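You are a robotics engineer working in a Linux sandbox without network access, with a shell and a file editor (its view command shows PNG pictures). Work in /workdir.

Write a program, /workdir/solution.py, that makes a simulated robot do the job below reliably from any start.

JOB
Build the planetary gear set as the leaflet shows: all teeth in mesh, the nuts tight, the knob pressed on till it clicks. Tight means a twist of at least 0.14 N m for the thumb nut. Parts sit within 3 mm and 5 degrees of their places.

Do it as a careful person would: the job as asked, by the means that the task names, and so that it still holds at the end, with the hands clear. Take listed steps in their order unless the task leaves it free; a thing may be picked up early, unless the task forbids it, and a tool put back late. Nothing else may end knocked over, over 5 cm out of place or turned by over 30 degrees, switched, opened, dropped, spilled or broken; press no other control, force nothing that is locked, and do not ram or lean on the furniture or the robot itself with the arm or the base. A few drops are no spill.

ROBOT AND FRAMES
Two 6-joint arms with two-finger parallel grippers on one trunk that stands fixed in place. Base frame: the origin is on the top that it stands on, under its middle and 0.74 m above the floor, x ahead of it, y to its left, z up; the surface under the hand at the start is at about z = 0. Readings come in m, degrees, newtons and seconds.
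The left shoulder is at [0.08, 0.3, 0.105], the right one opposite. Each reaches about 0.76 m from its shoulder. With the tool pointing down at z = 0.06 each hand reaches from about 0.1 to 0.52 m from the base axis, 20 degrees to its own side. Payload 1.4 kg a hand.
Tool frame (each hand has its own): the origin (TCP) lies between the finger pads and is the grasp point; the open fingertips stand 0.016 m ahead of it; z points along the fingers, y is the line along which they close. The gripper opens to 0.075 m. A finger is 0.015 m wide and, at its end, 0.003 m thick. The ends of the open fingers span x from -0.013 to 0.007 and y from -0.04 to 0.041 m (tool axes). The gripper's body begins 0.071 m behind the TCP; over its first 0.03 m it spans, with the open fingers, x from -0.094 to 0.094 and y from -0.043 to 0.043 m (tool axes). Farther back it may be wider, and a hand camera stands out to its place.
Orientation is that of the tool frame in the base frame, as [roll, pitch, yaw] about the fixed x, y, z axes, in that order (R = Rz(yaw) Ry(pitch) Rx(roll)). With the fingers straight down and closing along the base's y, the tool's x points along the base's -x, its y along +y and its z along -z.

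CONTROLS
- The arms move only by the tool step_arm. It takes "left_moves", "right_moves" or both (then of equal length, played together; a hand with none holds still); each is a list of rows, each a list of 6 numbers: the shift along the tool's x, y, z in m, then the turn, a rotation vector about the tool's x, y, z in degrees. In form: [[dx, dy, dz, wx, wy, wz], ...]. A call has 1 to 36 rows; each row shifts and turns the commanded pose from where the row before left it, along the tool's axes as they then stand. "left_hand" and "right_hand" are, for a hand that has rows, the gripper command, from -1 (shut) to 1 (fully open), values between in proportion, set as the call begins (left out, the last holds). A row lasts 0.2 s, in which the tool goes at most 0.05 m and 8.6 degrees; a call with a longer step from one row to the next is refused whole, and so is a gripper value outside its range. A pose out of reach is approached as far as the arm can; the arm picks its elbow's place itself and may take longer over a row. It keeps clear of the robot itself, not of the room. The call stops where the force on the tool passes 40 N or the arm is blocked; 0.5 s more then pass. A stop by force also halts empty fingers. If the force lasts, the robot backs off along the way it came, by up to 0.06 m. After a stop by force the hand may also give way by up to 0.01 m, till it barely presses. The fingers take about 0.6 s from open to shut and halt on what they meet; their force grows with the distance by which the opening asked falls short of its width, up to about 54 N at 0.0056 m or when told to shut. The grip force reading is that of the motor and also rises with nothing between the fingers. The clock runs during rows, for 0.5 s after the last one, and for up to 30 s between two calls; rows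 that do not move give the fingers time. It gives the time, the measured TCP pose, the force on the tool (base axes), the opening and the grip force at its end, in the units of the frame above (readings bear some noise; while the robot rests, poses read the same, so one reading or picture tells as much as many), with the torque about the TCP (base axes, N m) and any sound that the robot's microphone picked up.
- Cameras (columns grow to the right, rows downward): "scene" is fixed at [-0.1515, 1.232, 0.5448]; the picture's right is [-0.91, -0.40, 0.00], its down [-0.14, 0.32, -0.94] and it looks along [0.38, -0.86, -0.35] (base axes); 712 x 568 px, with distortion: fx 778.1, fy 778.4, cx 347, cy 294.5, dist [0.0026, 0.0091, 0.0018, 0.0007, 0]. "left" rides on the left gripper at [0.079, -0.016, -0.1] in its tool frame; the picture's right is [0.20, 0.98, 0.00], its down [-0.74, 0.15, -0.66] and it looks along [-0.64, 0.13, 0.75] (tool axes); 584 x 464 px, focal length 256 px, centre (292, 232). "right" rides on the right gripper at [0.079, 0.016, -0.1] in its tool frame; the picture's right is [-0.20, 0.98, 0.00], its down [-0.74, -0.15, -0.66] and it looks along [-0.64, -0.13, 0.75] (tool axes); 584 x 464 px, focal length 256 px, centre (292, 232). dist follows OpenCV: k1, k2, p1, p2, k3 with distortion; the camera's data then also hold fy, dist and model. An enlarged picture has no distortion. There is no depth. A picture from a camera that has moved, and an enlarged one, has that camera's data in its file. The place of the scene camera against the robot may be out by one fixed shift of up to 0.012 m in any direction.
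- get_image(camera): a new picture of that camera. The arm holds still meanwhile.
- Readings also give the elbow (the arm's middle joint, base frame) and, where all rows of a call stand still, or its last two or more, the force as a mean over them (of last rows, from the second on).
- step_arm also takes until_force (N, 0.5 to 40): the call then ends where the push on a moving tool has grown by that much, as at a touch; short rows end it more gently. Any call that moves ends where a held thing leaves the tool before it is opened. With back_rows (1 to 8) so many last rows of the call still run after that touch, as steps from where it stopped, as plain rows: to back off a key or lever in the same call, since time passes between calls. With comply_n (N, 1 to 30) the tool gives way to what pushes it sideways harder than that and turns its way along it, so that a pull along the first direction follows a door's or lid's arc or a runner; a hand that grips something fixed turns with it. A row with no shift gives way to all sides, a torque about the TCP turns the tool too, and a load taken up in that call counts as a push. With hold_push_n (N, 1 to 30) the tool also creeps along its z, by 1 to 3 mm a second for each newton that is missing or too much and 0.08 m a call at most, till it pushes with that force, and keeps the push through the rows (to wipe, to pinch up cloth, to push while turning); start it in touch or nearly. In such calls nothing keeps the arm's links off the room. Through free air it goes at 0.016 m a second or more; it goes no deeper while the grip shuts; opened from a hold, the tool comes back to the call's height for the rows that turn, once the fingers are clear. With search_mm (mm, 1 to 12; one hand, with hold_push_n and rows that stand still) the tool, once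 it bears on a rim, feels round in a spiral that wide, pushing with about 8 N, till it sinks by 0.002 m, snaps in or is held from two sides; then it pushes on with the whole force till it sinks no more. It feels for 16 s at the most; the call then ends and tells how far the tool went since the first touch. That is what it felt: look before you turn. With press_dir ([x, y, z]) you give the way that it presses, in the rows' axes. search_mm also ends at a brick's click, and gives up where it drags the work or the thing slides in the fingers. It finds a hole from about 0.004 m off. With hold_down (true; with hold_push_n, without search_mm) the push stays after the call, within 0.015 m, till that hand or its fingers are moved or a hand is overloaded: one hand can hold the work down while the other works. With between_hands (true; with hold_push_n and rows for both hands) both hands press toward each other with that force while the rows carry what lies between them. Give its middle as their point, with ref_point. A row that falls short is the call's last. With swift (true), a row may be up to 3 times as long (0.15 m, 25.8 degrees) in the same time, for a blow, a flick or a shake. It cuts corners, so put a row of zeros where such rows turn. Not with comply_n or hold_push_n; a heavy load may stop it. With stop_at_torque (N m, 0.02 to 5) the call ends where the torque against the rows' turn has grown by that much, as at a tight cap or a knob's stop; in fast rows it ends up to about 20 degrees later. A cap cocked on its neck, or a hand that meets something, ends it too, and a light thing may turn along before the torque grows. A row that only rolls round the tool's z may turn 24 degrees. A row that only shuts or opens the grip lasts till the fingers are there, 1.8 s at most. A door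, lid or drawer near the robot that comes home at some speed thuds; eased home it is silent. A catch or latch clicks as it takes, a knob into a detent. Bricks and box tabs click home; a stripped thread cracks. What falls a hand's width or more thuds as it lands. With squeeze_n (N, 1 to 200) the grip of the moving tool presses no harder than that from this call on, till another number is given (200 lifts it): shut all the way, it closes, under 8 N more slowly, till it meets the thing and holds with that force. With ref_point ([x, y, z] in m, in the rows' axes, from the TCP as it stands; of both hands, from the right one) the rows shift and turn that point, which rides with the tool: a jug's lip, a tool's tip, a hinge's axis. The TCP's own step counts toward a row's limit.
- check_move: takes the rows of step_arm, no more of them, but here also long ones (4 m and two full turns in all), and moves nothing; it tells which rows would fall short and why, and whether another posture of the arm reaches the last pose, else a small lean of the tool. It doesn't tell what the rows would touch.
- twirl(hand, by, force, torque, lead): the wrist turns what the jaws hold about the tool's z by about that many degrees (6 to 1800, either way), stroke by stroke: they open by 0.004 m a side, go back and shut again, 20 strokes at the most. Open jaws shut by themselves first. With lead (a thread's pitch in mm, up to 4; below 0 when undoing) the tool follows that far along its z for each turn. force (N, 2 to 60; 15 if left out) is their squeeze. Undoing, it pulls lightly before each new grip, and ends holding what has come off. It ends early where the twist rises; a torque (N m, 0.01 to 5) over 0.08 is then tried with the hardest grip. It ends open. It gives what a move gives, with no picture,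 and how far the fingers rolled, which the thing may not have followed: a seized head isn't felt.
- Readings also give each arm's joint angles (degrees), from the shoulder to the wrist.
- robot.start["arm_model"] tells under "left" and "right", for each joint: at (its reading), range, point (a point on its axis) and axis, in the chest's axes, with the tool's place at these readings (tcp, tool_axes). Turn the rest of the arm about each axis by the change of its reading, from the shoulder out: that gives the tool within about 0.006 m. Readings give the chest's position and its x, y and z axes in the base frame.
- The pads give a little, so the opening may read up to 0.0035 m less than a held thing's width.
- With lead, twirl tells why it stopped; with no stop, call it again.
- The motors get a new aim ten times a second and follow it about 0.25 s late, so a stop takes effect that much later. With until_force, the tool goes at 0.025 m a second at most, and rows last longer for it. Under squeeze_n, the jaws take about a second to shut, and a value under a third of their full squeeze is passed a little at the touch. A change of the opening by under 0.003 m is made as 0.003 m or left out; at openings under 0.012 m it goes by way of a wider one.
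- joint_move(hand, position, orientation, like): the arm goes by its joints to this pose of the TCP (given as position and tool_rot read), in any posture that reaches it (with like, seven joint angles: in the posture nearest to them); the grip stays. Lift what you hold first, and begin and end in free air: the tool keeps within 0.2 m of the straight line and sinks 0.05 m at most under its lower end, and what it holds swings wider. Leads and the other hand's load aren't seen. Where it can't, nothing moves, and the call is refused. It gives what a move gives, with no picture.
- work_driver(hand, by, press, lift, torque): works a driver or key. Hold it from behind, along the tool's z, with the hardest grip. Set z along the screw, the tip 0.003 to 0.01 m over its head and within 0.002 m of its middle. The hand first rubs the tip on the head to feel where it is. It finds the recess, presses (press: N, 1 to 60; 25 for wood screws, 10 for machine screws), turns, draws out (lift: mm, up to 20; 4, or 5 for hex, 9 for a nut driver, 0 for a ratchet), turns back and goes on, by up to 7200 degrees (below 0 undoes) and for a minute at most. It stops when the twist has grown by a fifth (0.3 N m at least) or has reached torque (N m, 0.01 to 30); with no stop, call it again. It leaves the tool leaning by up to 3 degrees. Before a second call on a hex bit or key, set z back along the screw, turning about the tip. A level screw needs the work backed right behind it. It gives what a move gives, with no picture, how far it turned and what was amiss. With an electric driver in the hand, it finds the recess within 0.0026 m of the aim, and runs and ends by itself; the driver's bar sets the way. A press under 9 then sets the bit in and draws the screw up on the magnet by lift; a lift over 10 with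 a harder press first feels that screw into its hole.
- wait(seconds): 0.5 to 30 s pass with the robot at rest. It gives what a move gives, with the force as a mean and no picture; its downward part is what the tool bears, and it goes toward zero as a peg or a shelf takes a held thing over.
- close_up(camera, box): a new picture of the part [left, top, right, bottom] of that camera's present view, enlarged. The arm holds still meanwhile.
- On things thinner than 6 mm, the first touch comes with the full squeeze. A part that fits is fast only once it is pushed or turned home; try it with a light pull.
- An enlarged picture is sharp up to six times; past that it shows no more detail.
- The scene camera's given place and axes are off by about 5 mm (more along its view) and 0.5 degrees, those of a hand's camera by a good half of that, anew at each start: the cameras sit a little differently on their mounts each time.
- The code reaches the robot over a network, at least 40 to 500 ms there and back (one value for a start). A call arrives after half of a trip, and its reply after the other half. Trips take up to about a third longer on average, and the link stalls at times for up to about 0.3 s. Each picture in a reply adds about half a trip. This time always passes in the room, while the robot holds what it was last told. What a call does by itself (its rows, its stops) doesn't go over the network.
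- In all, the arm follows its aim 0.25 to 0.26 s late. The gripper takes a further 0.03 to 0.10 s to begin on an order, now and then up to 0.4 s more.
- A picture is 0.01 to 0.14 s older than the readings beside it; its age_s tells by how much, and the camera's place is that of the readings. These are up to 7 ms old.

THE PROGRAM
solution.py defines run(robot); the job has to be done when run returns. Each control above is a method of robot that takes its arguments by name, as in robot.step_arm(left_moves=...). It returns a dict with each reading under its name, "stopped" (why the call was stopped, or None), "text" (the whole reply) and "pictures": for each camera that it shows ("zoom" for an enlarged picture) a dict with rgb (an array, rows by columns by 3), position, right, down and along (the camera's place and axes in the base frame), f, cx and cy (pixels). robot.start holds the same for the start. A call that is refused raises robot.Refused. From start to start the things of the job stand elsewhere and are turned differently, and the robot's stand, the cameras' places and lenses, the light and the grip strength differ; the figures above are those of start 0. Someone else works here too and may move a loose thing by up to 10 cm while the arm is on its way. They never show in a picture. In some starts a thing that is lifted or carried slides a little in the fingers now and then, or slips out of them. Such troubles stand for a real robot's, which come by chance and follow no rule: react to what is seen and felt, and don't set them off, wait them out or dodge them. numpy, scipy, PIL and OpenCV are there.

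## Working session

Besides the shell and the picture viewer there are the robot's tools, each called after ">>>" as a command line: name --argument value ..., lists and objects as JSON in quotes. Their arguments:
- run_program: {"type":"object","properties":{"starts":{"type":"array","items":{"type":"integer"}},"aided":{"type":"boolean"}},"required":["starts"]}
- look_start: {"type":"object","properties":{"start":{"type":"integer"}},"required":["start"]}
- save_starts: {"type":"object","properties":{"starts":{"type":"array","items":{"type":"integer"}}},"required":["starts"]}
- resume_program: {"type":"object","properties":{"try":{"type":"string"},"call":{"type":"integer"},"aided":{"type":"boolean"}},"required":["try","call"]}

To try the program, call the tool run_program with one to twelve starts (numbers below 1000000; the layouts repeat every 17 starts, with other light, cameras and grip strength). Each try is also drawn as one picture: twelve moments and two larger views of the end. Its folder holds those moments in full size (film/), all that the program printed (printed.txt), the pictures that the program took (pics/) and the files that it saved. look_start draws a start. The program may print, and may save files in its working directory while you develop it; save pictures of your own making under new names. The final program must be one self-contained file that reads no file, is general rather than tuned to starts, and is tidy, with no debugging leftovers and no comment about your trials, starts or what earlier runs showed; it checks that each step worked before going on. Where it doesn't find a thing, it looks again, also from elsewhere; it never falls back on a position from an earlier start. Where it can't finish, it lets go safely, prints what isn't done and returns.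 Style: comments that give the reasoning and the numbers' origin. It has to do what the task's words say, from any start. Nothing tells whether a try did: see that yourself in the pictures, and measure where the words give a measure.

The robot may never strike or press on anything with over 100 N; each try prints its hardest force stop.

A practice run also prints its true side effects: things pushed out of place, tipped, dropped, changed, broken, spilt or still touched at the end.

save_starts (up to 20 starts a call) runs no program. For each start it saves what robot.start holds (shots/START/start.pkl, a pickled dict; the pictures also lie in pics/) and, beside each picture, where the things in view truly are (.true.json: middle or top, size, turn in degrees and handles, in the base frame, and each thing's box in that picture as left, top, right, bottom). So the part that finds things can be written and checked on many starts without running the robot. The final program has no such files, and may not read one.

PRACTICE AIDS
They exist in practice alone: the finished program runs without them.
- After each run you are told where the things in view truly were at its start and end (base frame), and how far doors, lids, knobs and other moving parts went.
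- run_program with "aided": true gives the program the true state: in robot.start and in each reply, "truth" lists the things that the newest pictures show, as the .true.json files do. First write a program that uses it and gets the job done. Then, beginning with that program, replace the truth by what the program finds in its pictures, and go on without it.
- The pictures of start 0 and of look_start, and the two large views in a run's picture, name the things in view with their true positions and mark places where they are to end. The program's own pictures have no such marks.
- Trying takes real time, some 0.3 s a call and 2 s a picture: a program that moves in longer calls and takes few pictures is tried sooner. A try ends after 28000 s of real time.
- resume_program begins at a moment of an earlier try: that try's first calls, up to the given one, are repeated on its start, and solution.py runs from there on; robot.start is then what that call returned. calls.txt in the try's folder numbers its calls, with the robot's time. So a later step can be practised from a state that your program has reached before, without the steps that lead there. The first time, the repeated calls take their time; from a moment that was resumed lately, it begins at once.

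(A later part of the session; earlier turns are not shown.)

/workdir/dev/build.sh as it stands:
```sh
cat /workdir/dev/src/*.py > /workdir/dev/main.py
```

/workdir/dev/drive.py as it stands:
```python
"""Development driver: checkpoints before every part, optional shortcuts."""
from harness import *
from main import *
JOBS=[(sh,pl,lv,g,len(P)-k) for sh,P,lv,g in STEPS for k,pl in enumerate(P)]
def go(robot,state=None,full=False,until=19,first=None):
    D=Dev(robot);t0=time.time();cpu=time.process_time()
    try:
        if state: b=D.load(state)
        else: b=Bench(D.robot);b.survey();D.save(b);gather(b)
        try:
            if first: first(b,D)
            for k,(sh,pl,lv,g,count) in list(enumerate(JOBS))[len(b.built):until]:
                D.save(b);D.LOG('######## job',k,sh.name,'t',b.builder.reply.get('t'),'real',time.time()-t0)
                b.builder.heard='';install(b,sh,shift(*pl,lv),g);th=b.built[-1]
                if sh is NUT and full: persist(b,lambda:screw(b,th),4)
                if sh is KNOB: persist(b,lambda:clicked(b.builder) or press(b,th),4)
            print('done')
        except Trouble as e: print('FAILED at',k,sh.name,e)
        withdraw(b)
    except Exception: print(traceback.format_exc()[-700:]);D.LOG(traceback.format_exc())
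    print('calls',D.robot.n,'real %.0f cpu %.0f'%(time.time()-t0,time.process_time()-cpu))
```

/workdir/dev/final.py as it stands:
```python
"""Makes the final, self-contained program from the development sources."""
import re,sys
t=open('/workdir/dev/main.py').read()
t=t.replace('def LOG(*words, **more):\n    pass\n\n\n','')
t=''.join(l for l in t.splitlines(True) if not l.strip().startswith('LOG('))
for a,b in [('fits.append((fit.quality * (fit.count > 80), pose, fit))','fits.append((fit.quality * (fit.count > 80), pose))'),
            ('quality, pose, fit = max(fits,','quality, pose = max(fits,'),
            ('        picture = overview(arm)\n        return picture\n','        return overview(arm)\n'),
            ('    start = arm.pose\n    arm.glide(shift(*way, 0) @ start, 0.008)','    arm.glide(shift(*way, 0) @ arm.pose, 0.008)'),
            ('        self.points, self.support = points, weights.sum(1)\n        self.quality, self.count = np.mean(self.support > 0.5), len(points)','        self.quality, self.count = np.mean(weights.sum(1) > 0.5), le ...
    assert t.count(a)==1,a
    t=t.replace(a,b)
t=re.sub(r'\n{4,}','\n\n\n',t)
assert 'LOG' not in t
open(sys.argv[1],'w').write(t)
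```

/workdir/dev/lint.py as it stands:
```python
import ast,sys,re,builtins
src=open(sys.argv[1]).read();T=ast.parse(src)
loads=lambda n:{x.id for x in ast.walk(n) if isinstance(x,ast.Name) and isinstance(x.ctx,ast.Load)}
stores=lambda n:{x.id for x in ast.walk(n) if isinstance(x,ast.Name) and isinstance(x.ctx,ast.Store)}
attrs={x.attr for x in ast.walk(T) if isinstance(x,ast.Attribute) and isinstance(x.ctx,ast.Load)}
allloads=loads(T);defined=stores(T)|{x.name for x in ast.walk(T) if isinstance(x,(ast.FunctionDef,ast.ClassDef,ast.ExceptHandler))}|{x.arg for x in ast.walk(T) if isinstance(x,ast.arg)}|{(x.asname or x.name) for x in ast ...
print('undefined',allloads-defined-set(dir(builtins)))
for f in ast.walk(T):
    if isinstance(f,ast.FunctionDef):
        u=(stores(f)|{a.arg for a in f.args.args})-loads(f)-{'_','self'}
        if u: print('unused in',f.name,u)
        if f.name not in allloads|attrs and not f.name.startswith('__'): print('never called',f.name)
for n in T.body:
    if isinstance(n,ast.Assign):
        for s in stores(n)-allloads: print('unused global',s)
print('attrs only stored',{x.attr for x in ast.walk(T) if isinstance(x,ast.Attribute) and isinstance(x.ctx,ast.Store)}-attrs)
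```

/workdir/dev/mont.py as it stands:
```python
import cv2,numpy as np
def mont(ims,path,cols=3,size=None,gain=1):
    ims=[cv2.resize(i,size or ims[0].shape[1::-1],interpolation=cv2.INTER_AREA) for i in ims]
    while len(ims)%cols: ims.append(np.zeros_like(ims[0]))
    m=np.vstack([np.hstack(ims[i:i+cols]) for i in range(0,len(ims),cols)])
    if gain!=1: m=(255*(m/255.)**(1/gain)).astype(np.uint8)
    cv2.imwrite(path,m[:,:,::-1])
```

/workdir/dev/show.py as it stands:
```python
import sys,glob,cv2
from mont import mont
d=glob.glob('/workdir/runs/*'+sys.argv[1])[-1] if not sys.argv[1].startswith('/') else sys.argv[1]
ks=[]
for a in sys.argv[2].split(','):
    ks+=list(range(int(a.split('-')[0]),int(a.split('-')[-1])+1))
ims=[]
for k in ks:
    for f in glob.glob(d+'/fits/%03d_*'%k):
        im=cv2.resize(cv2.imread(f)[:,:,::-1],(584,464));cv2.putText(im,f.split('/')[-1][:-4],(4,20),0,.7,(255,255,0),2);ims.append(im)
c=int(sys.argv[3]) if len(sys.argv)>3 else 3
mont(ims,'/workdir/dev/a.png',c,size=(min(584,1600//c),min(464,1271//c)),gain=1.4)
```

>>> run_program --starts '[89,94,102,104,105,106,108,109,111,112,113,117]' --aided false

```text
start 89: the program ran to its end; ended at 1581 s after 1011 calls; force stops 0; side effects: none; picture: runs/035_start89/film.png
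truly, at the start (base frame, m): gear stand middle [0.324, -0.179, 0.038], turned -45.0 degrees; short spacer middle [0.23, -0.345, 0.004], turned -161.0 degrees; sealed bearing middle [0.448, -0.065, 0.004], turned 166.0 degrees; planet gear middle [0.16, 0.064, 0.011], turned 100.0 degrees; sun gear middle [0.061, 0.057, 0.019], turned 10.0 degrees; long spacer middle [0.347, 0.017, 0.013], turned -146.0 degrees; short spacer middle [0.155, -0.131, 0.004], turned -97.0 degrees; sealed bearing middle [0.285, -0.047, 0.004], turned -125.0 degrees; ring gear middle [0.703, -0.347, 0.009], turned 22.0 degrees; planet gear middle [0.068, -0.087, 0.011], turned -30.0 degrees; long spacer middle [0.162, -0.028, 0.013], turned -157.0 degrees; short spacer middle [0.239, 0.177, 0.004], turned -124.0 degrees; sealed bearing middle [0.001, -0.118, 0.004], turned -59.0 degrees; planet gear middle [0.142, 0.226, 0.011], turned 171.0 degrees; long spacer middle [0.268, -0.362, 0.013], turned -178.0 degrees; carrier plate middle [0.47, -0.376, 0.004], turned -114.0 degrees
truly, at the end (base frame, m): gear stand middle [0.323, -0.179, 0.038], turned -45.0 degrees; planet gear middle [0.289, -0.17, 0.033], turned 33.0 degrees; sun gear middle [0.323, -0.179, 0.041], turned -28.0 degrees; long spacer middle [0.333, -0.214, 0.042], turned -85.0 degrees; ring gear middle [0.323, -0.179, 0.031], turned 116.0 degrees; planet gear middle [0.349, -0.154, 0.033], turned -71.0 degrees; long spacer middle [0.289, -0.169, 0.042], turned 159.0 degrees; planet gear middle [0.333, -0.214, 0.033], turned 31.0 degrees; long spacer middle [0.349, -0.153, 0.042], turned -132.0 degrees; carrier plate middle [0.325, -0.187, 0.059], turned -165.0 degrees; thumb nut middle [0.333, -0.214, 0.071],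 turned -140.0 degrees; thumb nut middle [0.289, -0.17, 0.071], turned 115.0 degrees; thumb nut middle [0.349, -0.153, 0.071], turned 20.0 degrees; hand knob middle [0.323, -0.179, 0.073], turned -165.0 degrees
Trying again: the sun gear has to be taken another way
done
calls 1011 real 5593 cpu 160

start 94: the program ran to its end; ended at 1650 s after 1255 calls; force stops 0; side effects: none; picture: runs/035_start94/film.png
truly, at the start (base frame, m): gear stand middle [0.187, -0.414, 0.038], turned 66.0 degrees; short spacer middle [0.267, -0.528, 0.004], turned -11.0 degrees; sealed bearing middle [0.436, -0.293, 0.004], turned 124.0 degrees; planet gear middle [0.035, -0.144, 0.011], turned -71.0 degrees; sun gear middle [0.376, -0.16, 0.019], turned -76.0 degrees; long spacer middle [0.357, -0.43, 0.013], turned -160.0 degrees; sealed bearing middle [0.433, -0.391, 0.004], turned 61.0 degrees; ring gear middle [0.749, -0.456, 0.009], turned 20.0 degrees; planet gear middle [0.313, -0.306, 0.011], turned 152.0 degrees; long spacer middle [0.469, -0.451, 0.013], turned -91.0 degrees; short spacer middle [0.358, -0.227, 0.004], turned -17.0 degrees; sealed bearing middle [0.215, -0.027, 0.004], turned -90.0 degrees; planet gear middle [0.213, -0.134, 0.011], turned -166.0 degrees; long spacer middle [0.461, -0.534, 0.013], turned -90.0 degrees; carrier plate middle [0.568, -0.553, 0.004], turned -107.0 degrees; thumb nut middle [0.577, -0.425, 0.007], turned -6.0 degrees
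truly, at the end (base frame, m): gear stand middle [0.187, -0.414, 0.038], turned 66.0 degrees; planet gear middle [0.155, -0.399, 0.033], turned 179.0 degrees; sun gear middle [0.187, -0.414, 0.041], turned -110.0 degrees; ring gear middle [0.188, -0.414, 0.031], turned -25.0 degrees; planet gear middle [0.216, -0.393, 0.033], turned 100.0 degrees; long spacer middle [0.191, -0.45, 0.042], turned -28.0 degrees; planet gear middle [0.191, -0.449, 0.033], turned 103.0 degrees; long spacer middle [0.217, -0.393, 0.042], turned -56.0 degrees; carrier plate middle [0.194, -0.408, 0.059], turned -54.0 degrees; thumb nut middle [0.216, -0.393, 0.071], turned -14.0 degrees; thumb nut middle [0.19, -0.45, 0.071], turned -128.0 degrees; thumb nut middle [0.154, -0.399, 0.071], turned 96.0 degrees; hand knob middle [0.187, -0.414, 0.073], turned -99.0 degrees; leaflet middle [0.05, 0.793, 0.133], turned 135.0 degrees; leaflet middle [-0.238, 0.505, 0.133], turned -45.0 degrees
done
calls 1255 real 5990 cpu 164

start 102: the program ran to its end; ended at 1677 s after 934 calls; force stops 0; side effects: none; picture: runs/035_start102/film.png
truly, at the start (base frame, m): gear stand middle [0.32, 0.087, 0.038], turned -87.0 degrees; short spacer middle [0.435, 0.359, 0.004], turned -168.0 degrees; sealed bearing middle [0.42, 0.491, 0.004], turned 102.0 degrees; planet gear middle [0.343, 0.309, 0.011], turned -128.0 degrees; sun gear middle [0.254, 0.222, 0.019], turned 26.0 degrees; long spacer middle [0.247, -0.126, 0.013], turned 120.0 degrees; short spacer middle [0.33, 0.201, 0.004], turned 150.0 degrees; sealed bearing middle [0.203, 0.444, 0.004], turned -86.0 degrees; ring gear middle [0.366, -0.306, 0.009], turned 55.0 degrees; planet gear middle [0.181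, 0.219, 0.011], turned -20.0 degrees; long spacer middle [0.274, -0.174, 0.013], turned 106.0 degrees; short spacer middle [0.401, -0.061, 0.004], turned -57.0 degrees; sealed bearing middle [0.45, 0.271, 0.004], turned 144.0 degrees; planet gear middle [0.455, 0.097, 0.011], turned 20.0 degrees; long spacer middle [0.182, -0.164, 0.013], turned 70.0 degrees; carrier plate middle [0.168, 0.018, 0.004], turned 15.0 degrees
truly, at the end (base frame, m): gear stand middle [0.32, 0.087, 0.038], turned -87.0 degrees; short spacer middle [0.3, 0.117, 0.018], turned -85.0 degrees; sealed bearing middle [0.304, 0.055, 0.025], turned -23.0 degrees; planet gear middle [0.3, 0.117, 0.033], turned -164.0 degrees; sun gear middle [0.32, 0.087, 0.041], turned 41.0 degrees; long spacer middle [0.356, 0.089, 0.042], turned 138.0 degrees; short spacer middle [0.355, 0.089, 0.018], turned 117.0 degrees; ring gear middle [0.32, 0.087, 0.031], turned 36.0 degrees; planet gear middle [0.356, 0.089, 0.033], turned -89.0 degrees; long spacer middle [0.304, 0.055, 0.042], turned 140.0 degrees; sealed bearing middle [0.3, 0.117, 0.025], turned -83.0 degrees; planet gear middle [0.304, 0.056, 0.033], turned 118.0 degrees; long spacer middle [0.3, 0.117, 0.042], turned 88.0 degrees; carrier plate middle [0.315, 0.094, 0.059], turned 33.0 degrees; thumb nut middle [0.304, 0.055, 0.071], turned -151.0 degrees; thumb nut middle [0.356, 0.089, 0.071], turned 118.0 degrees
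done
calls 934 real 5709 cpu 141

start 104: the program ran to its end; ended at 1746 s after 1126 calls; force stops 0; side effects: none; picture: runs/035_start104/film.png
truly, at the start (base frame, m): gear stand middle [0.446, -0.383, 0.038], turned -48.0 degrees; short spacer middle [0.331, -0.106, 0.004], turned -27.0 degrees; sealed bearing middle [0.356, -0.507, 0.004], turned -44.0 degrees; planet gear middle [0.12, -0.207, 0.011], turned 122.0 degrees; sun gear middle [0.211, -0.212, 0.019], turned -54.0 degrees; long spacer middle [0.273, -0.46, 0.013], turned -59.0 degrees; short spacer middle [0.377, -0.287, 0.004], turned -77.0 degrees; sealed bearing middle [0.193, -0.123, 0.004], turned -26.0 degrees; ring gear middle [0.615, -0.499, 0.009], turned -44.0 degrees; planet gear middle [0.302, 0.019, 0.011], turned -84.0 degrees; long spacer middle [0.319, -0.438, 0.013], turned 14.0 degrees; short spacer middle [0.558, -0.293, 0.004], turned -21.0 degrees; sealed bearing middle [0.466, -0.212, 0.004], turned -83.0 degrees; planet gear middle [0.304, -0.299, 0.011], turned 65.0 degrees; long spacer middle [0.452, -0.545, 0.013], turned 131.0 degrees; carrier plate middle [0.522, -0.678, 0.004], turned 150.0 degrees
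truly, at the end (base frame, m): gear stand middle [0.446, -0.384, 0.038], turned -48.0 degrees; planet gear middle [0.412, -0.373, 0.033], turned 70.0 degrees; sun gear middle [0.446, -0.384, 0.041], turned -52.0 degrees; long spacer middle [0.473, -0.359, 0.042], turned -48.0 degrees; ring gear middle [0.447, -0.383, 0.031], turned 129.0 degrees; planet gear middle [0.454, -0.419, 0.033], turned -56.0 degrees; long spacer middle [0.412, -0.373, 0.042], turned 41.0 degrees; planet gear middle [0.473, -0.359, 0.033], turned 70.0 degrees; long spacer middle [0.454, -0.419, 0.042], turned 143.0 degrees; carrier plate middle [0.448, -0.392, 0.059], turned -168.0 degrees; thumb nut middle [0.473, -0.36, 0.071], turned 58.0 degrees; thumb nut middle [0.454, -0.419, 0.071], turned 142.0 degrees; thumb nut middle [0.412, -0.373, 0.071], turned -57.0 degrees; hand knob middle [0.446, -0.384, 0.073], turned -167.0 degrees; leaflet middle [0.121, 0.793, 0.133], turned 135.0 degrees; leaflet middle [-0.167, 0.505, 0.133], turned -45.0 degrees
Trying again: the short spacer is not as it was seen
Trying again: the planet gear lies badly in the fingers
Trying again: the sun gear has to be taken another way
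done
calls 1126 real 5472 cpu 160

start 105: the program ran to its end; ended at 1431 s after 850 calls; force stops 0; side effects: none; picture: runs/035_start105/film.png
truly, at the start (base frame, m): gear stand middle [0.336, -0.434, 0.038], turned 64.0 degrees; short spacer middle [0.216, -0.054, 0.004], turned -173.0 degrees; sealed bearing middle [0.272, -0.012, 0.004], turned 36.0 degrees; planet gear middle [0.082, -0.121, 0.011], turned -13.0 degrees; sun gear middle [0.491, -0.061, 0.019], turned -121.0 degrees; long spacer middle [0.283, -0.208, 0.013], turned 167.0 degrees; short spacer middle [0.37, -0.192, 0.004], turned 2.0 degrees; sealed bearing middle [0.334, -0.268, 0.004], turned 99.0 degrees; ring gear middle [0.426, -0.652, 0.009], turned 161.0 degrees; planet gear middle [0.144, -0.201, 0.011], turned -61.0 degrees; long spacer middle [0.13, -0.454, 0.013], turned 42.0 degrees; short spacer middle [0.304, -0.113, 0.004], turned 111.0 degrees; sealed bearing middle [0.508, 0.017, 0.004], turned -110.0 degrees; planet gear middle [0.42, -0.187, 0.011], turned -84.0 degrees; long spacer middle [0.407, -0.247, 0.013], turned 148.0 degrees; carrier plate middle [0.152, -0.369, 0.004], turned 92.0 degrees
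truly, at the end (base frame, m): gear stand middle [0.336, -0.434, 0.038], turned 64.0 degrees; planet gear middle [0.339, -0.47, 0.033], turned -80.0 degrees; sun gear middle [0.336, -0.434, 0.041], turned -146.0 degrees; long spacer middle [0.338, -0.47, 0.042], turned 112.0 degrees; ring gear middle [0.337, -0.434, 0.031], turned 171.0 degrees; planet gear middle [0.304, -0.418, 0.033], turned -109.0 degrees; long spacer middle [0.304, -0.418, 0.042], turned 77.0 degrees; sealed bearing middle [0.366, -0.414, 0.025], turned 173.0 degrees; planet gear middle [0.366, -0.414, 0.033], turned -57.0 degrees; carrier plate middle [0.328, -0.43, 0.059], turned 63.0 degrees; thumb nut middle [0.304, -0.418, 0.071], turned -11.0 degrees; thumb nut middle [0.338, -0.47, 0.071], turned 109.0 degrees; thumb nut middle [0.366, -0.414, 0.071], turned -51.0 degrees; hand knob middle [0.336, -0.434, 0.073], turned -177.0 degrees; purple tray middle [0.19, 0.425, 0.014], turned -93.0 degrees; head carriage middle [0.188, 0.725, 0.051], turned -90.0 degrees
done
calls 850 real 5784 cpu 125

start 106: the program ran to its end; ended at 1550 s after 1038 calls; force stops 0; side effects: none; picture: runs/035_start106/film.png
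truly, at the start (base frame, m): gear stand middle [0.324, -0.179, 0.038], turned -45.0 degrees; short spacer middle [0.23, -0.345, 0.004], turned -161.0 degrees; sealed bearing middle [0.448, -0.065, 0.004], turned 166.0 degrees; planet gear middle [0.16, 0.064, 0.011], turned 100.0 degrees; sun gear middle [0.061, 0.057, 0.019], turned 10.0 degrees; long spacer middle [0.347, 0.017, 0.013], turned -146.0 degrees; short spacer middle [0.155, -0.131, 0.004], turned -97.0 degrees; sealed bearing middle [0.285, -0.047, 0.004], turned -125.0 degrees; ring gear middle [0.703, -0.347, 0.009], turned 22.0 degrees; planet gear middle [0.068, -0.087, 0.011], turned -30.0 degrees; long spacer middle [0.162, -0.028, 0.013], turned -157.0 degrees; short spacer middle [0.239, 0.177, 0.004], turned -124.0 degrees; sealed bearing middle [0.001, -0.118, 0.004], turned -59.0 degrees; planet gear middle [0.142, 0.226, 0.011], turned 171.0 degrees; long spacer middle [0.268, -0.362, 0.013], turned -178.0 degrees; carrier plate middle [0.47, -0.376, 0.004], turned -114.0 degrees
truly, at the end (base frame, m): gear stand middle [0.323, -0.174, 0.038], turned -42.0 degrees; planet gear middle [0.289, -0.167, 0.033], turned 51.0 degrees; sun gear middle [0.323, -0.174, 0.041], turned -10.0 degrees; long spacer middle [0.335, -0.208, 0.042], turned -84.0 degrees; ring gear middle [0.324, -0.174, 0.031], turned 31.0 degrees; planet gear middle [0.347, -0.147, 0.033], turned -77.0 degrees; long spacer middle [0.289, -0.167, 0.042], turned 164.0 degrees; planet gear middle [0.335, -0.208, 0.033], turned 52.0 degrees; carrier plate middle [0.326, -0.183, 0.059], turned -162.0 degrees; thumb nut middle [0.334, -0.209, 0.071], turned -122.0 degrees; thumb nut middle [0.288, -0.167, 0.071], turned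 118.0 degrees; thumb nut middle [0.347, -0.148, 0.071], turned 23.0 degrees; hand knob middle [0.323, -0.174, 0.073], turned -162.0 degrees
done
calls 1038 real 5232 cpu 163

start 108: the program ran to its end; ended at 1662 s after 1069 calls; force stops 0; side effects: none; picture: runs/035_start108/film.png
truly, at the start (base frame, m): gear stand middle [0.38, -0.3, 0.038], turned -42.0 degrees; sealed bearing middle [0.16, 0.055, 0.004], turned 36.0 degrees; planet gear middle [0.237, -0.084, 0.011], turned -41.0 degrees; sun gear middle [0.22, 0.028, 0.019], turned -48.0 degrees; long spacer middle [0.457, -0.455, 0.013], turned -26.0 degrees; short spacer middle [0.471, -0.407, 0.004], turned -36.0 degrees; sealed bearing middle [0.119, -0.061, 0.004], turned 167.0 degrees; ring gear middle [0.652, -0.437, 0.009], turned -144.0 degrees; planet gear middle [0.217, -0.165, 0.011], turned 30.0 degrees; long spacer middle [0.332, -0.45, 0.013], turned 172.0 degrees; short spacer middle [0.539, -0.397, 0.004], turned -66.0 degrees; sealed bearing middle [0.253, -0.348, 0.004], turned -70.0 degrees; planet gear middle [0.134, -0.368, 0.011], turned 20.0 degrees; long spacer middle [0.451, -0.159, 0.013], turned -155.0 degrees; carrier plate middle [0.416, -0.576, 0.004], turned -178.0 degrees; thumb nut middle [0.503, -0.357, 0.007], turned 124.0 degrees
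truly, at the end (base frame, m): gear stand middle [0.379, -0.301, 0.038], turned -42.0 degrees; planet gear middle [0.344, -0.293, 0.033], turned -91.0 degrees; sun gear middle [0.379, -0.3, 0.041], turned -63.0 degrees; ring gear middle [0.38, -0.299, 0.031], turned 7.0 degrees; planet gear middle [0.403, -0.273, 0.033], turned -12.0 degrees; planet gear middle [0.391, -0.334, 0.033], turned 116.0 degrees; carrier plate middle [0.384, -0.294, 0.059], turned -42.0 degrees; thumb nut middle [0.391, -0.335, 0.071], turned 28.0 degrees; thumb nut middle [0.403, -0.274, 0.071], turned 54.0 degrees; thumb nut middle [0.344, -0.293, 0.071], turned 83.0 degrees; hand knob middle [0.379, -0.3, 0.073], turned 108.0 degrees
Trying again: the planet gear has to be taken another way
Trying again: the planet gear has to be taken another way
Trying again: the planet gear has to be taken another way
done
calls 1069 real 5784 cpu 154

start 109: the program ran to its end; ended at 1431 s after 914 calls; force stops 0; side effects: none; picture: runs/035_start109/film.png
truly, at the start (base frame, m): gear stand middle [0.372, 0.195, 0.038], turned 176.0 degrees; sealed bearing middle [0.188, 0.299, 0.004], turned 151.0 degrees; planet gear middle [0.385, 0.343, 0.011], turned -97.0 degrees; sun gear middle [0.423, 0.595, 0.019], turned -83.0 degrees; long spacer middle [0.281, 0.048, 0.013], turned 82.0 degrees; short spacer middle [0.151, 0.169, 0.004], turned -89.0 degrees; sealed bearing middle [0.213, 0.423, 0.004], turned -107.0 degrees; ring gear middle [0.408, -0.209, 0.009], turned 14.0 degrees; planet gear middle [0.128, 0.454, 0.011], turned -156.0 degrees; long spacer middle [0.17, 0.095, 0.013], turned -95.0 degrees; short spacer middle [0.312, 0.538, 0.004], turned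 98.0 degrees; sealed bearing middle [0.437, 0.479, 0.004], turned 30.0 degrees; planet gear middle [0.268, 0.335, 0.011], turned 108.0 degrees; long spacer middle [0.487, -0.038, 0.013], turned -114.0 degrees; carrier plate middle [0.354, 0.025, 0.004], turned -97.0 degrees; thumb nut middle [0.225, 0.164, 0.007], turned 73.0 degrees
truly, at the end (base frame, m): gear stand middle [0.372, 0.195, 0.038], turned 176.0 degrees; planet gear middle [0.342, 0.215, 0.033], turned -136.0 degrees; sun gear middle [0.372, 0.195, 0.041], turned -90.0 degrees; long spacer middle [0.405, 0.211, 0.042], turned 110.0 degrees; ring gear middle [0.372, 0.195, 0.031], turned 99.0 degrees; planet gear middle [0.37, 0.16, 0.033], turned 98.0 degrees; long spacer middle [0.37, 0.159, 0.042], turned -68.0 degrees; sealed bearing middle [0.342, 0.215, 0.025], turned 40.0 degrees; planet gear middle [0.404, 0.211, 0.033], turned 70.0 degrees; long spacer middle [0.342, 0.215, 0.042], turned -86.0 degrees; carrier plate middle [0.38, 0.199, 0.059], turned -64.0 degrees; thumb nut middle [0.404, 0.211, 0.071], turned 101.0 degrees; thumb nut middle [0.37, 0.159, 0.071], turned 97.0 degrees; thumb nut middle [0.342, 0.215, 0.071], turned -69.0 degrees; hand knob middle [0.372, 0.195, 0.073], turned 130.0 degrees
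done
calls 914 real 5106 cpu 138

start 111: the program ran to its end; ended at 1484 s after 1144 calls; force stops 0; side effects: none; picture: runs/035_start111/film.png
truly, at the start (base frame, m): gear stand middle [0.187, -0.414, 0.038], turned 66.0 degrees; short spacer middle [0.267, -0.528, 0.004], turned -11.0 degrees; sealed bearing middle [0.436, -0.293, 0.004], turned 124.0 degrees; sun gear middle [0.376, -0.16, 0.019], turned -76.0 degrees; long spacer middle [0.357, -0.43, 0.013], turned -160.0 degrees; short spacer middle [0.171, -0.062, 0.004], turned -52.0 degrees; sealed bearing middle [0.433, -0.391, 0.004], turned 61.0 degrees; ring gear middle [0.749, -0.456, 0.009], turned 20.0 degrees; planet gear middle [0.313, -0.306, 0.011], turned 152.0 degrees; long spacer middle [0.469, -0.451, 0.013], turned -91.0 degrees; short spacer middle [0.358, -0.227, 0.004], turned -17.0 degrees; sealed bearing middle [0.215, -0.027, 0.004], turned -90.0 degrees; planet gear middle [0.213, -0.134, 0.011], turned -166.0 degrees; long spacer middle [0.461, -0.534, 0.013], turned -90.0 degrees; carrier plate middle [0.568, -0.553, 0.004], turned -107.0 degrees; thumb nut middle [0.577, -0.425, 0.007], turned -6.0 degrees
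truly, at the end (base frame, m): gear stand middle [0.187, -0.414, 0.038], turned 65.0 degrees; planet gear middle [0.154, -0.399, 0.033], turned 164.0 degrees; sun gear middle [0.187, -0.414, 0.041], turned -128.0 degrees; long spacer middle [0.154, -0.399, 0.042], turned -170.0 degrees; ring gear middle [0.188, -0.413, 0.031], turned -2.0 degrees; planet gear middle [0.216, -0.393, 0.033], turned 114.0 degrees; long spacer middle [0.191, -0.45, 0.042], turned -88.0 degrees; planet gear middle [0.191, -0.449, 0.033], turned 89.0 degrees; long spacer middle [0.217, -0.393, 0.042], turned -87.0 degrees; carrier plate middle [0.187, -0.423, 0.059], turned -175.0 degrees; thumb nut middle [0.216, -0.393, 0.071], turned 10.0 degrees; thumb nut middle [0.19, -0.45, 0.071], turned -125.0 degrees; thumb nut middle [0.154, -0.399, 0.071], turned 81.0 degrees; hand knob middle [0.187, -0.414, 0.073], turned -40.0 degrees; leaflet middle [0.05, 0.793, 0.133], turned 135.0 degrees; leaflet middle [-0.238, 0.505, 0.133], turned -45.0 degrees
done
calls 1144 real 5366 cpu 153

start 112: the program ran to its end; ended at 1520 s after 1004 calls; force stops 0; side effects: none; picture: runs/035_start112/film.png
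truly, at the start (base frame, m): gear stand middle [0.349, -0.331, 0.038], turned -47.0 degrees; short spacer middle [0.209, -0.275, 0.004], turned 26.0 degrees; sealed bearing middle [0.415, -0.22, 0.004], turned 90.0 degrees; planet gear middle [0.178, -0.121, 0.011], turned -2.0 degrees; sun gear middle [0.019, -0.09, 0.019], turned 30.0 degrees; long spacer middle [0.616, -0.542, 0.013], turned 16.0 degrees; short spacer middle [0.103, -0.051, 0.004], turned -112.0 degrees; sealed bearing middle [0.217, -0.378, 0.004], turned 48.0 degrees; ring gear middle [0.663, -0.426, 0.009], turned -28.0 degrees; planet gear middle [0.312, -0.132, 0.011], turned -10.0 degrees; long spacer middle [0.464, -0.559, 0.013], turned 161.0 degrees; short spacer middle [0.444, -0.498, 0.004], turned -96.0 degrees; sealed bearing middle [0.165, -0.256, 0.004], turned 8.0 degrees; planet gear middle [0.259, -0.072, 0.011], turned -95.0 degrees; long spacer middle [0.43, -0.414, 0.013], turned 65.0 degrees; carrier plate middle [0.231, -0.484, 0.004], turned 55.0 degrees
truly, at the end (base frame, m): gear stand middle [0.349, -0.331, 0.038], turned -47.0 degrees; planet gear middle [0.375, -0.306, 0.033], turned -64.0 degrees; sun gear middle [0.349, -0.331, 0.041], turned 66.0 degrees; long spacer middle [0.357, -0.365, 0.042], turned 30.0 degrees; ring gear middle [0.35, -0.33, 0.031], turned 13.0 degrees; planet gear middle [0.315, -0.32, 0.033], turned -90.0 degrees; planet gear middle [0.357, -0.365, 0.033], turned -138.0 degrees; long spacer middle [0.375, -0.306, 0.042], turned 109.0 degrees; carrier plate middle [0.351, -0.339, 0.059], turned -167.0 degrees; thumb nut middle [0.357, -0.366, 0.071], turned 58.0 degrees; thumb nut middle [0.375, -0.306, 0.071], turned 113.0 degrees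; thumb nut middle [0.314, -0.32, 0.071], turned 173.0 degrees; hand knob middle [0.349, -0.331, 0.073], turned -92.0 degrees; leaflet middle [0.015, 0.828, 0.133], turned 135.0 degrees
done
calls 1004 real 5457 cpu 158

start 113: the program ran to its end; ended at 1579 s after 964 calls; force stops 0; side effects: none; picture: runs/035_start113/film.png
truly, at the start (base frame, m): gear stand middle [0.31, 0.164, 0.038], turned -97.0 degrees; short spacer middle [0.429, 0.22, 0.004], turned 124.0 degrees; sealed bearing middle [0.407, 0.279, 0.004], turned -174.0 degrees; planet gear middle [0.458, 0.528, 0.011], turned 19.0 degrees; sun gear middle [0.34, 0.515, 0.019], turned -22.0 degrees; long spacer middle [0.182, 0.172, 0.013], turned -161.0 degrees; short spacer middle [0.445, 0.078, 0.004], turned -42.0 degrees; sealed bearing middle [0.365, 0.434, 0.004], turned -56.0 degrees; ring gear middle [0.39, -0.171, 0.009], turned 170.0 degrees; planet gear middle [0.403, 0.348, 0.011], turned -108.0 degrees; short spacer middle [0.449, 0.162, 0.004], turned -167.0 degrees; sealed bearing middle [0.262, 0.387, 0.004], turned 108.0 degrees; planet gear middle [0.243, 0.322, 0.011], turned 96.0 degrees; carrier plate middle [0.124, -0.126, 0.004], turned 7.0 degrees; thumb nut middle [0.299, 0.026, 0.007], turned 149.0 degrees; thumb nut middle [0.152, 0.289, 0.007], turned -72.0 degrees
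truly, at the end (base frame, m): gear stand middle [0.31, 0.164, 0.038], turned -97.0 degrees; short spacer middle [0.346, 0.159, 0.018], turned 152.0 degrees; sealed bearing middle [0.289, 0.135, 0.025], turned 149.0 degrees; planet gear middle [0.289, 0.135, 0.033], turned -124.0 degrees; sun gear middle [0.31, 0.164, 0.041], turned -73.0 degrees; long spacer middle [0.346, 0.16, 0.042], turned -123.0 degrees; short spacer middle [0.289, 0.135, 0.018], turned 10.0 degrees; sealed bearing middle [0.296, 0.197, 0.025], turned -56.0 degrees; ring gear middle [0.31, 0.163, 0.031], turned 168.0 degrees; planet gear middle [0.296, 0.196, 0.033], turned -152.0 degrees; long spacer middle [0.288, 0.135, 0.042], turned -11.0 degrees; short spacer middle [0.296, 0.196, 0.018], turned -74.0 degrees; planet gear middle [0.346, 0.16, 0.033], turned 54.0 degrees; long spacer middle [0.296, 0.196, 0.042], turned -70.0 degrees; carrier plate middle [0.307, 0.173, 0.059], turned 24.0 degrees; thumb nut middle [0.346, 0.16, 0.071], turned 173.0 degrees
done
calls 964 real 5699 cpu 139

start 117: the program ran to its end; ended at 1663 s after 924 calls; force stops 0; side effects: none; picture: runs/035_start117/film.png
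truly, at the start (base frame, m): gear stand middle [0.345, -0.247, 0.038], turned 126.0 degrees; short spacer middle [0.291, -0.378, 0.004], turned 98.0 degrees; sealed bearing middle [0.191, -0.295, 0.004], turned 116.0 degrees; planet gear middle [0.035, -0.097, 0.011], turned 147.0 degrees; sun gear middle [0.327, -0.01, 0.019], turned -172.0 degrees; long spacer middle [0.399, -0.355, 0.013], turned 116.0 degrees; sealed bearing middle [0.163, -0.065, 0.004], turned 124.0 degrees; ring gear middle [0.649, -0.422, 0.009], turned 35.0 degrees; planet gear middle [0.407, -0.076, 0.011], turned 115.0 degrees; long spacer middle [0.227, -0.389, 0.013], turned -120.0 degrees; sealed bearing middle [0.496, -0.22, 0.004], turned 106.0 degrees; planet gear middle [0.229, 0.004, 0.011], turned 100.0 degrees; long spacer middle [0.58, -0.293, 0.013], turned 38.0 degrees; carrier plate middle [0.492, -0.489, 0.004], turned 71.0 degrees; thumb nut middle [0.476, -0.131, 0.007], turned -168.0 degrees; thumb nut middle [0.342, -0.463, 0.007], turned 179.0 degrees
truly, at the end (base frame, m): gear stand middle [0.344, -0.253, 0.038], turned 122.0 degrees; planet gear middle [0.314, -0.272, 0.033], turned 117.0 degrees; sun gear middle [0.344, -0.253, 0.041], turned 111.0 degrees; long spacer middle [0.376, -0.271, 0.042], turned 147.0 degrees; ring gear middle [0.345, -0.253, 0.031], turned 101.0 degrees; planet gear middle [0.343, -0.218, 0.033], turned 89.0 degrees; long spacer middle [0.314, -0.272, 0.042], turned -89.0 degrees; planet gear middle [0.376, -0.27, 0.033], turned 39.0 degrees; long spacer middle [0.343, -0.217, 0.042], turned 41.0 degrees; carrier plate middle [0.336, -0.258, 0.059], turned 122.0 degrees; thumb nut middle [0.343, -0.217, 0.071], turned -108.0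 degrees; thumb nut middle [0.313, -0.272, 0.071], turned -138.0 degrees; thumb nut middle [0.376, -0.27, 0.071], turned -153.0 degrees; hand knob middle [0.344, -0.253, 0.073], turned -58.0 degrees
Trying again: the long spacer is not as it was seen
done
calls 924 real 5890 cpu 136
```

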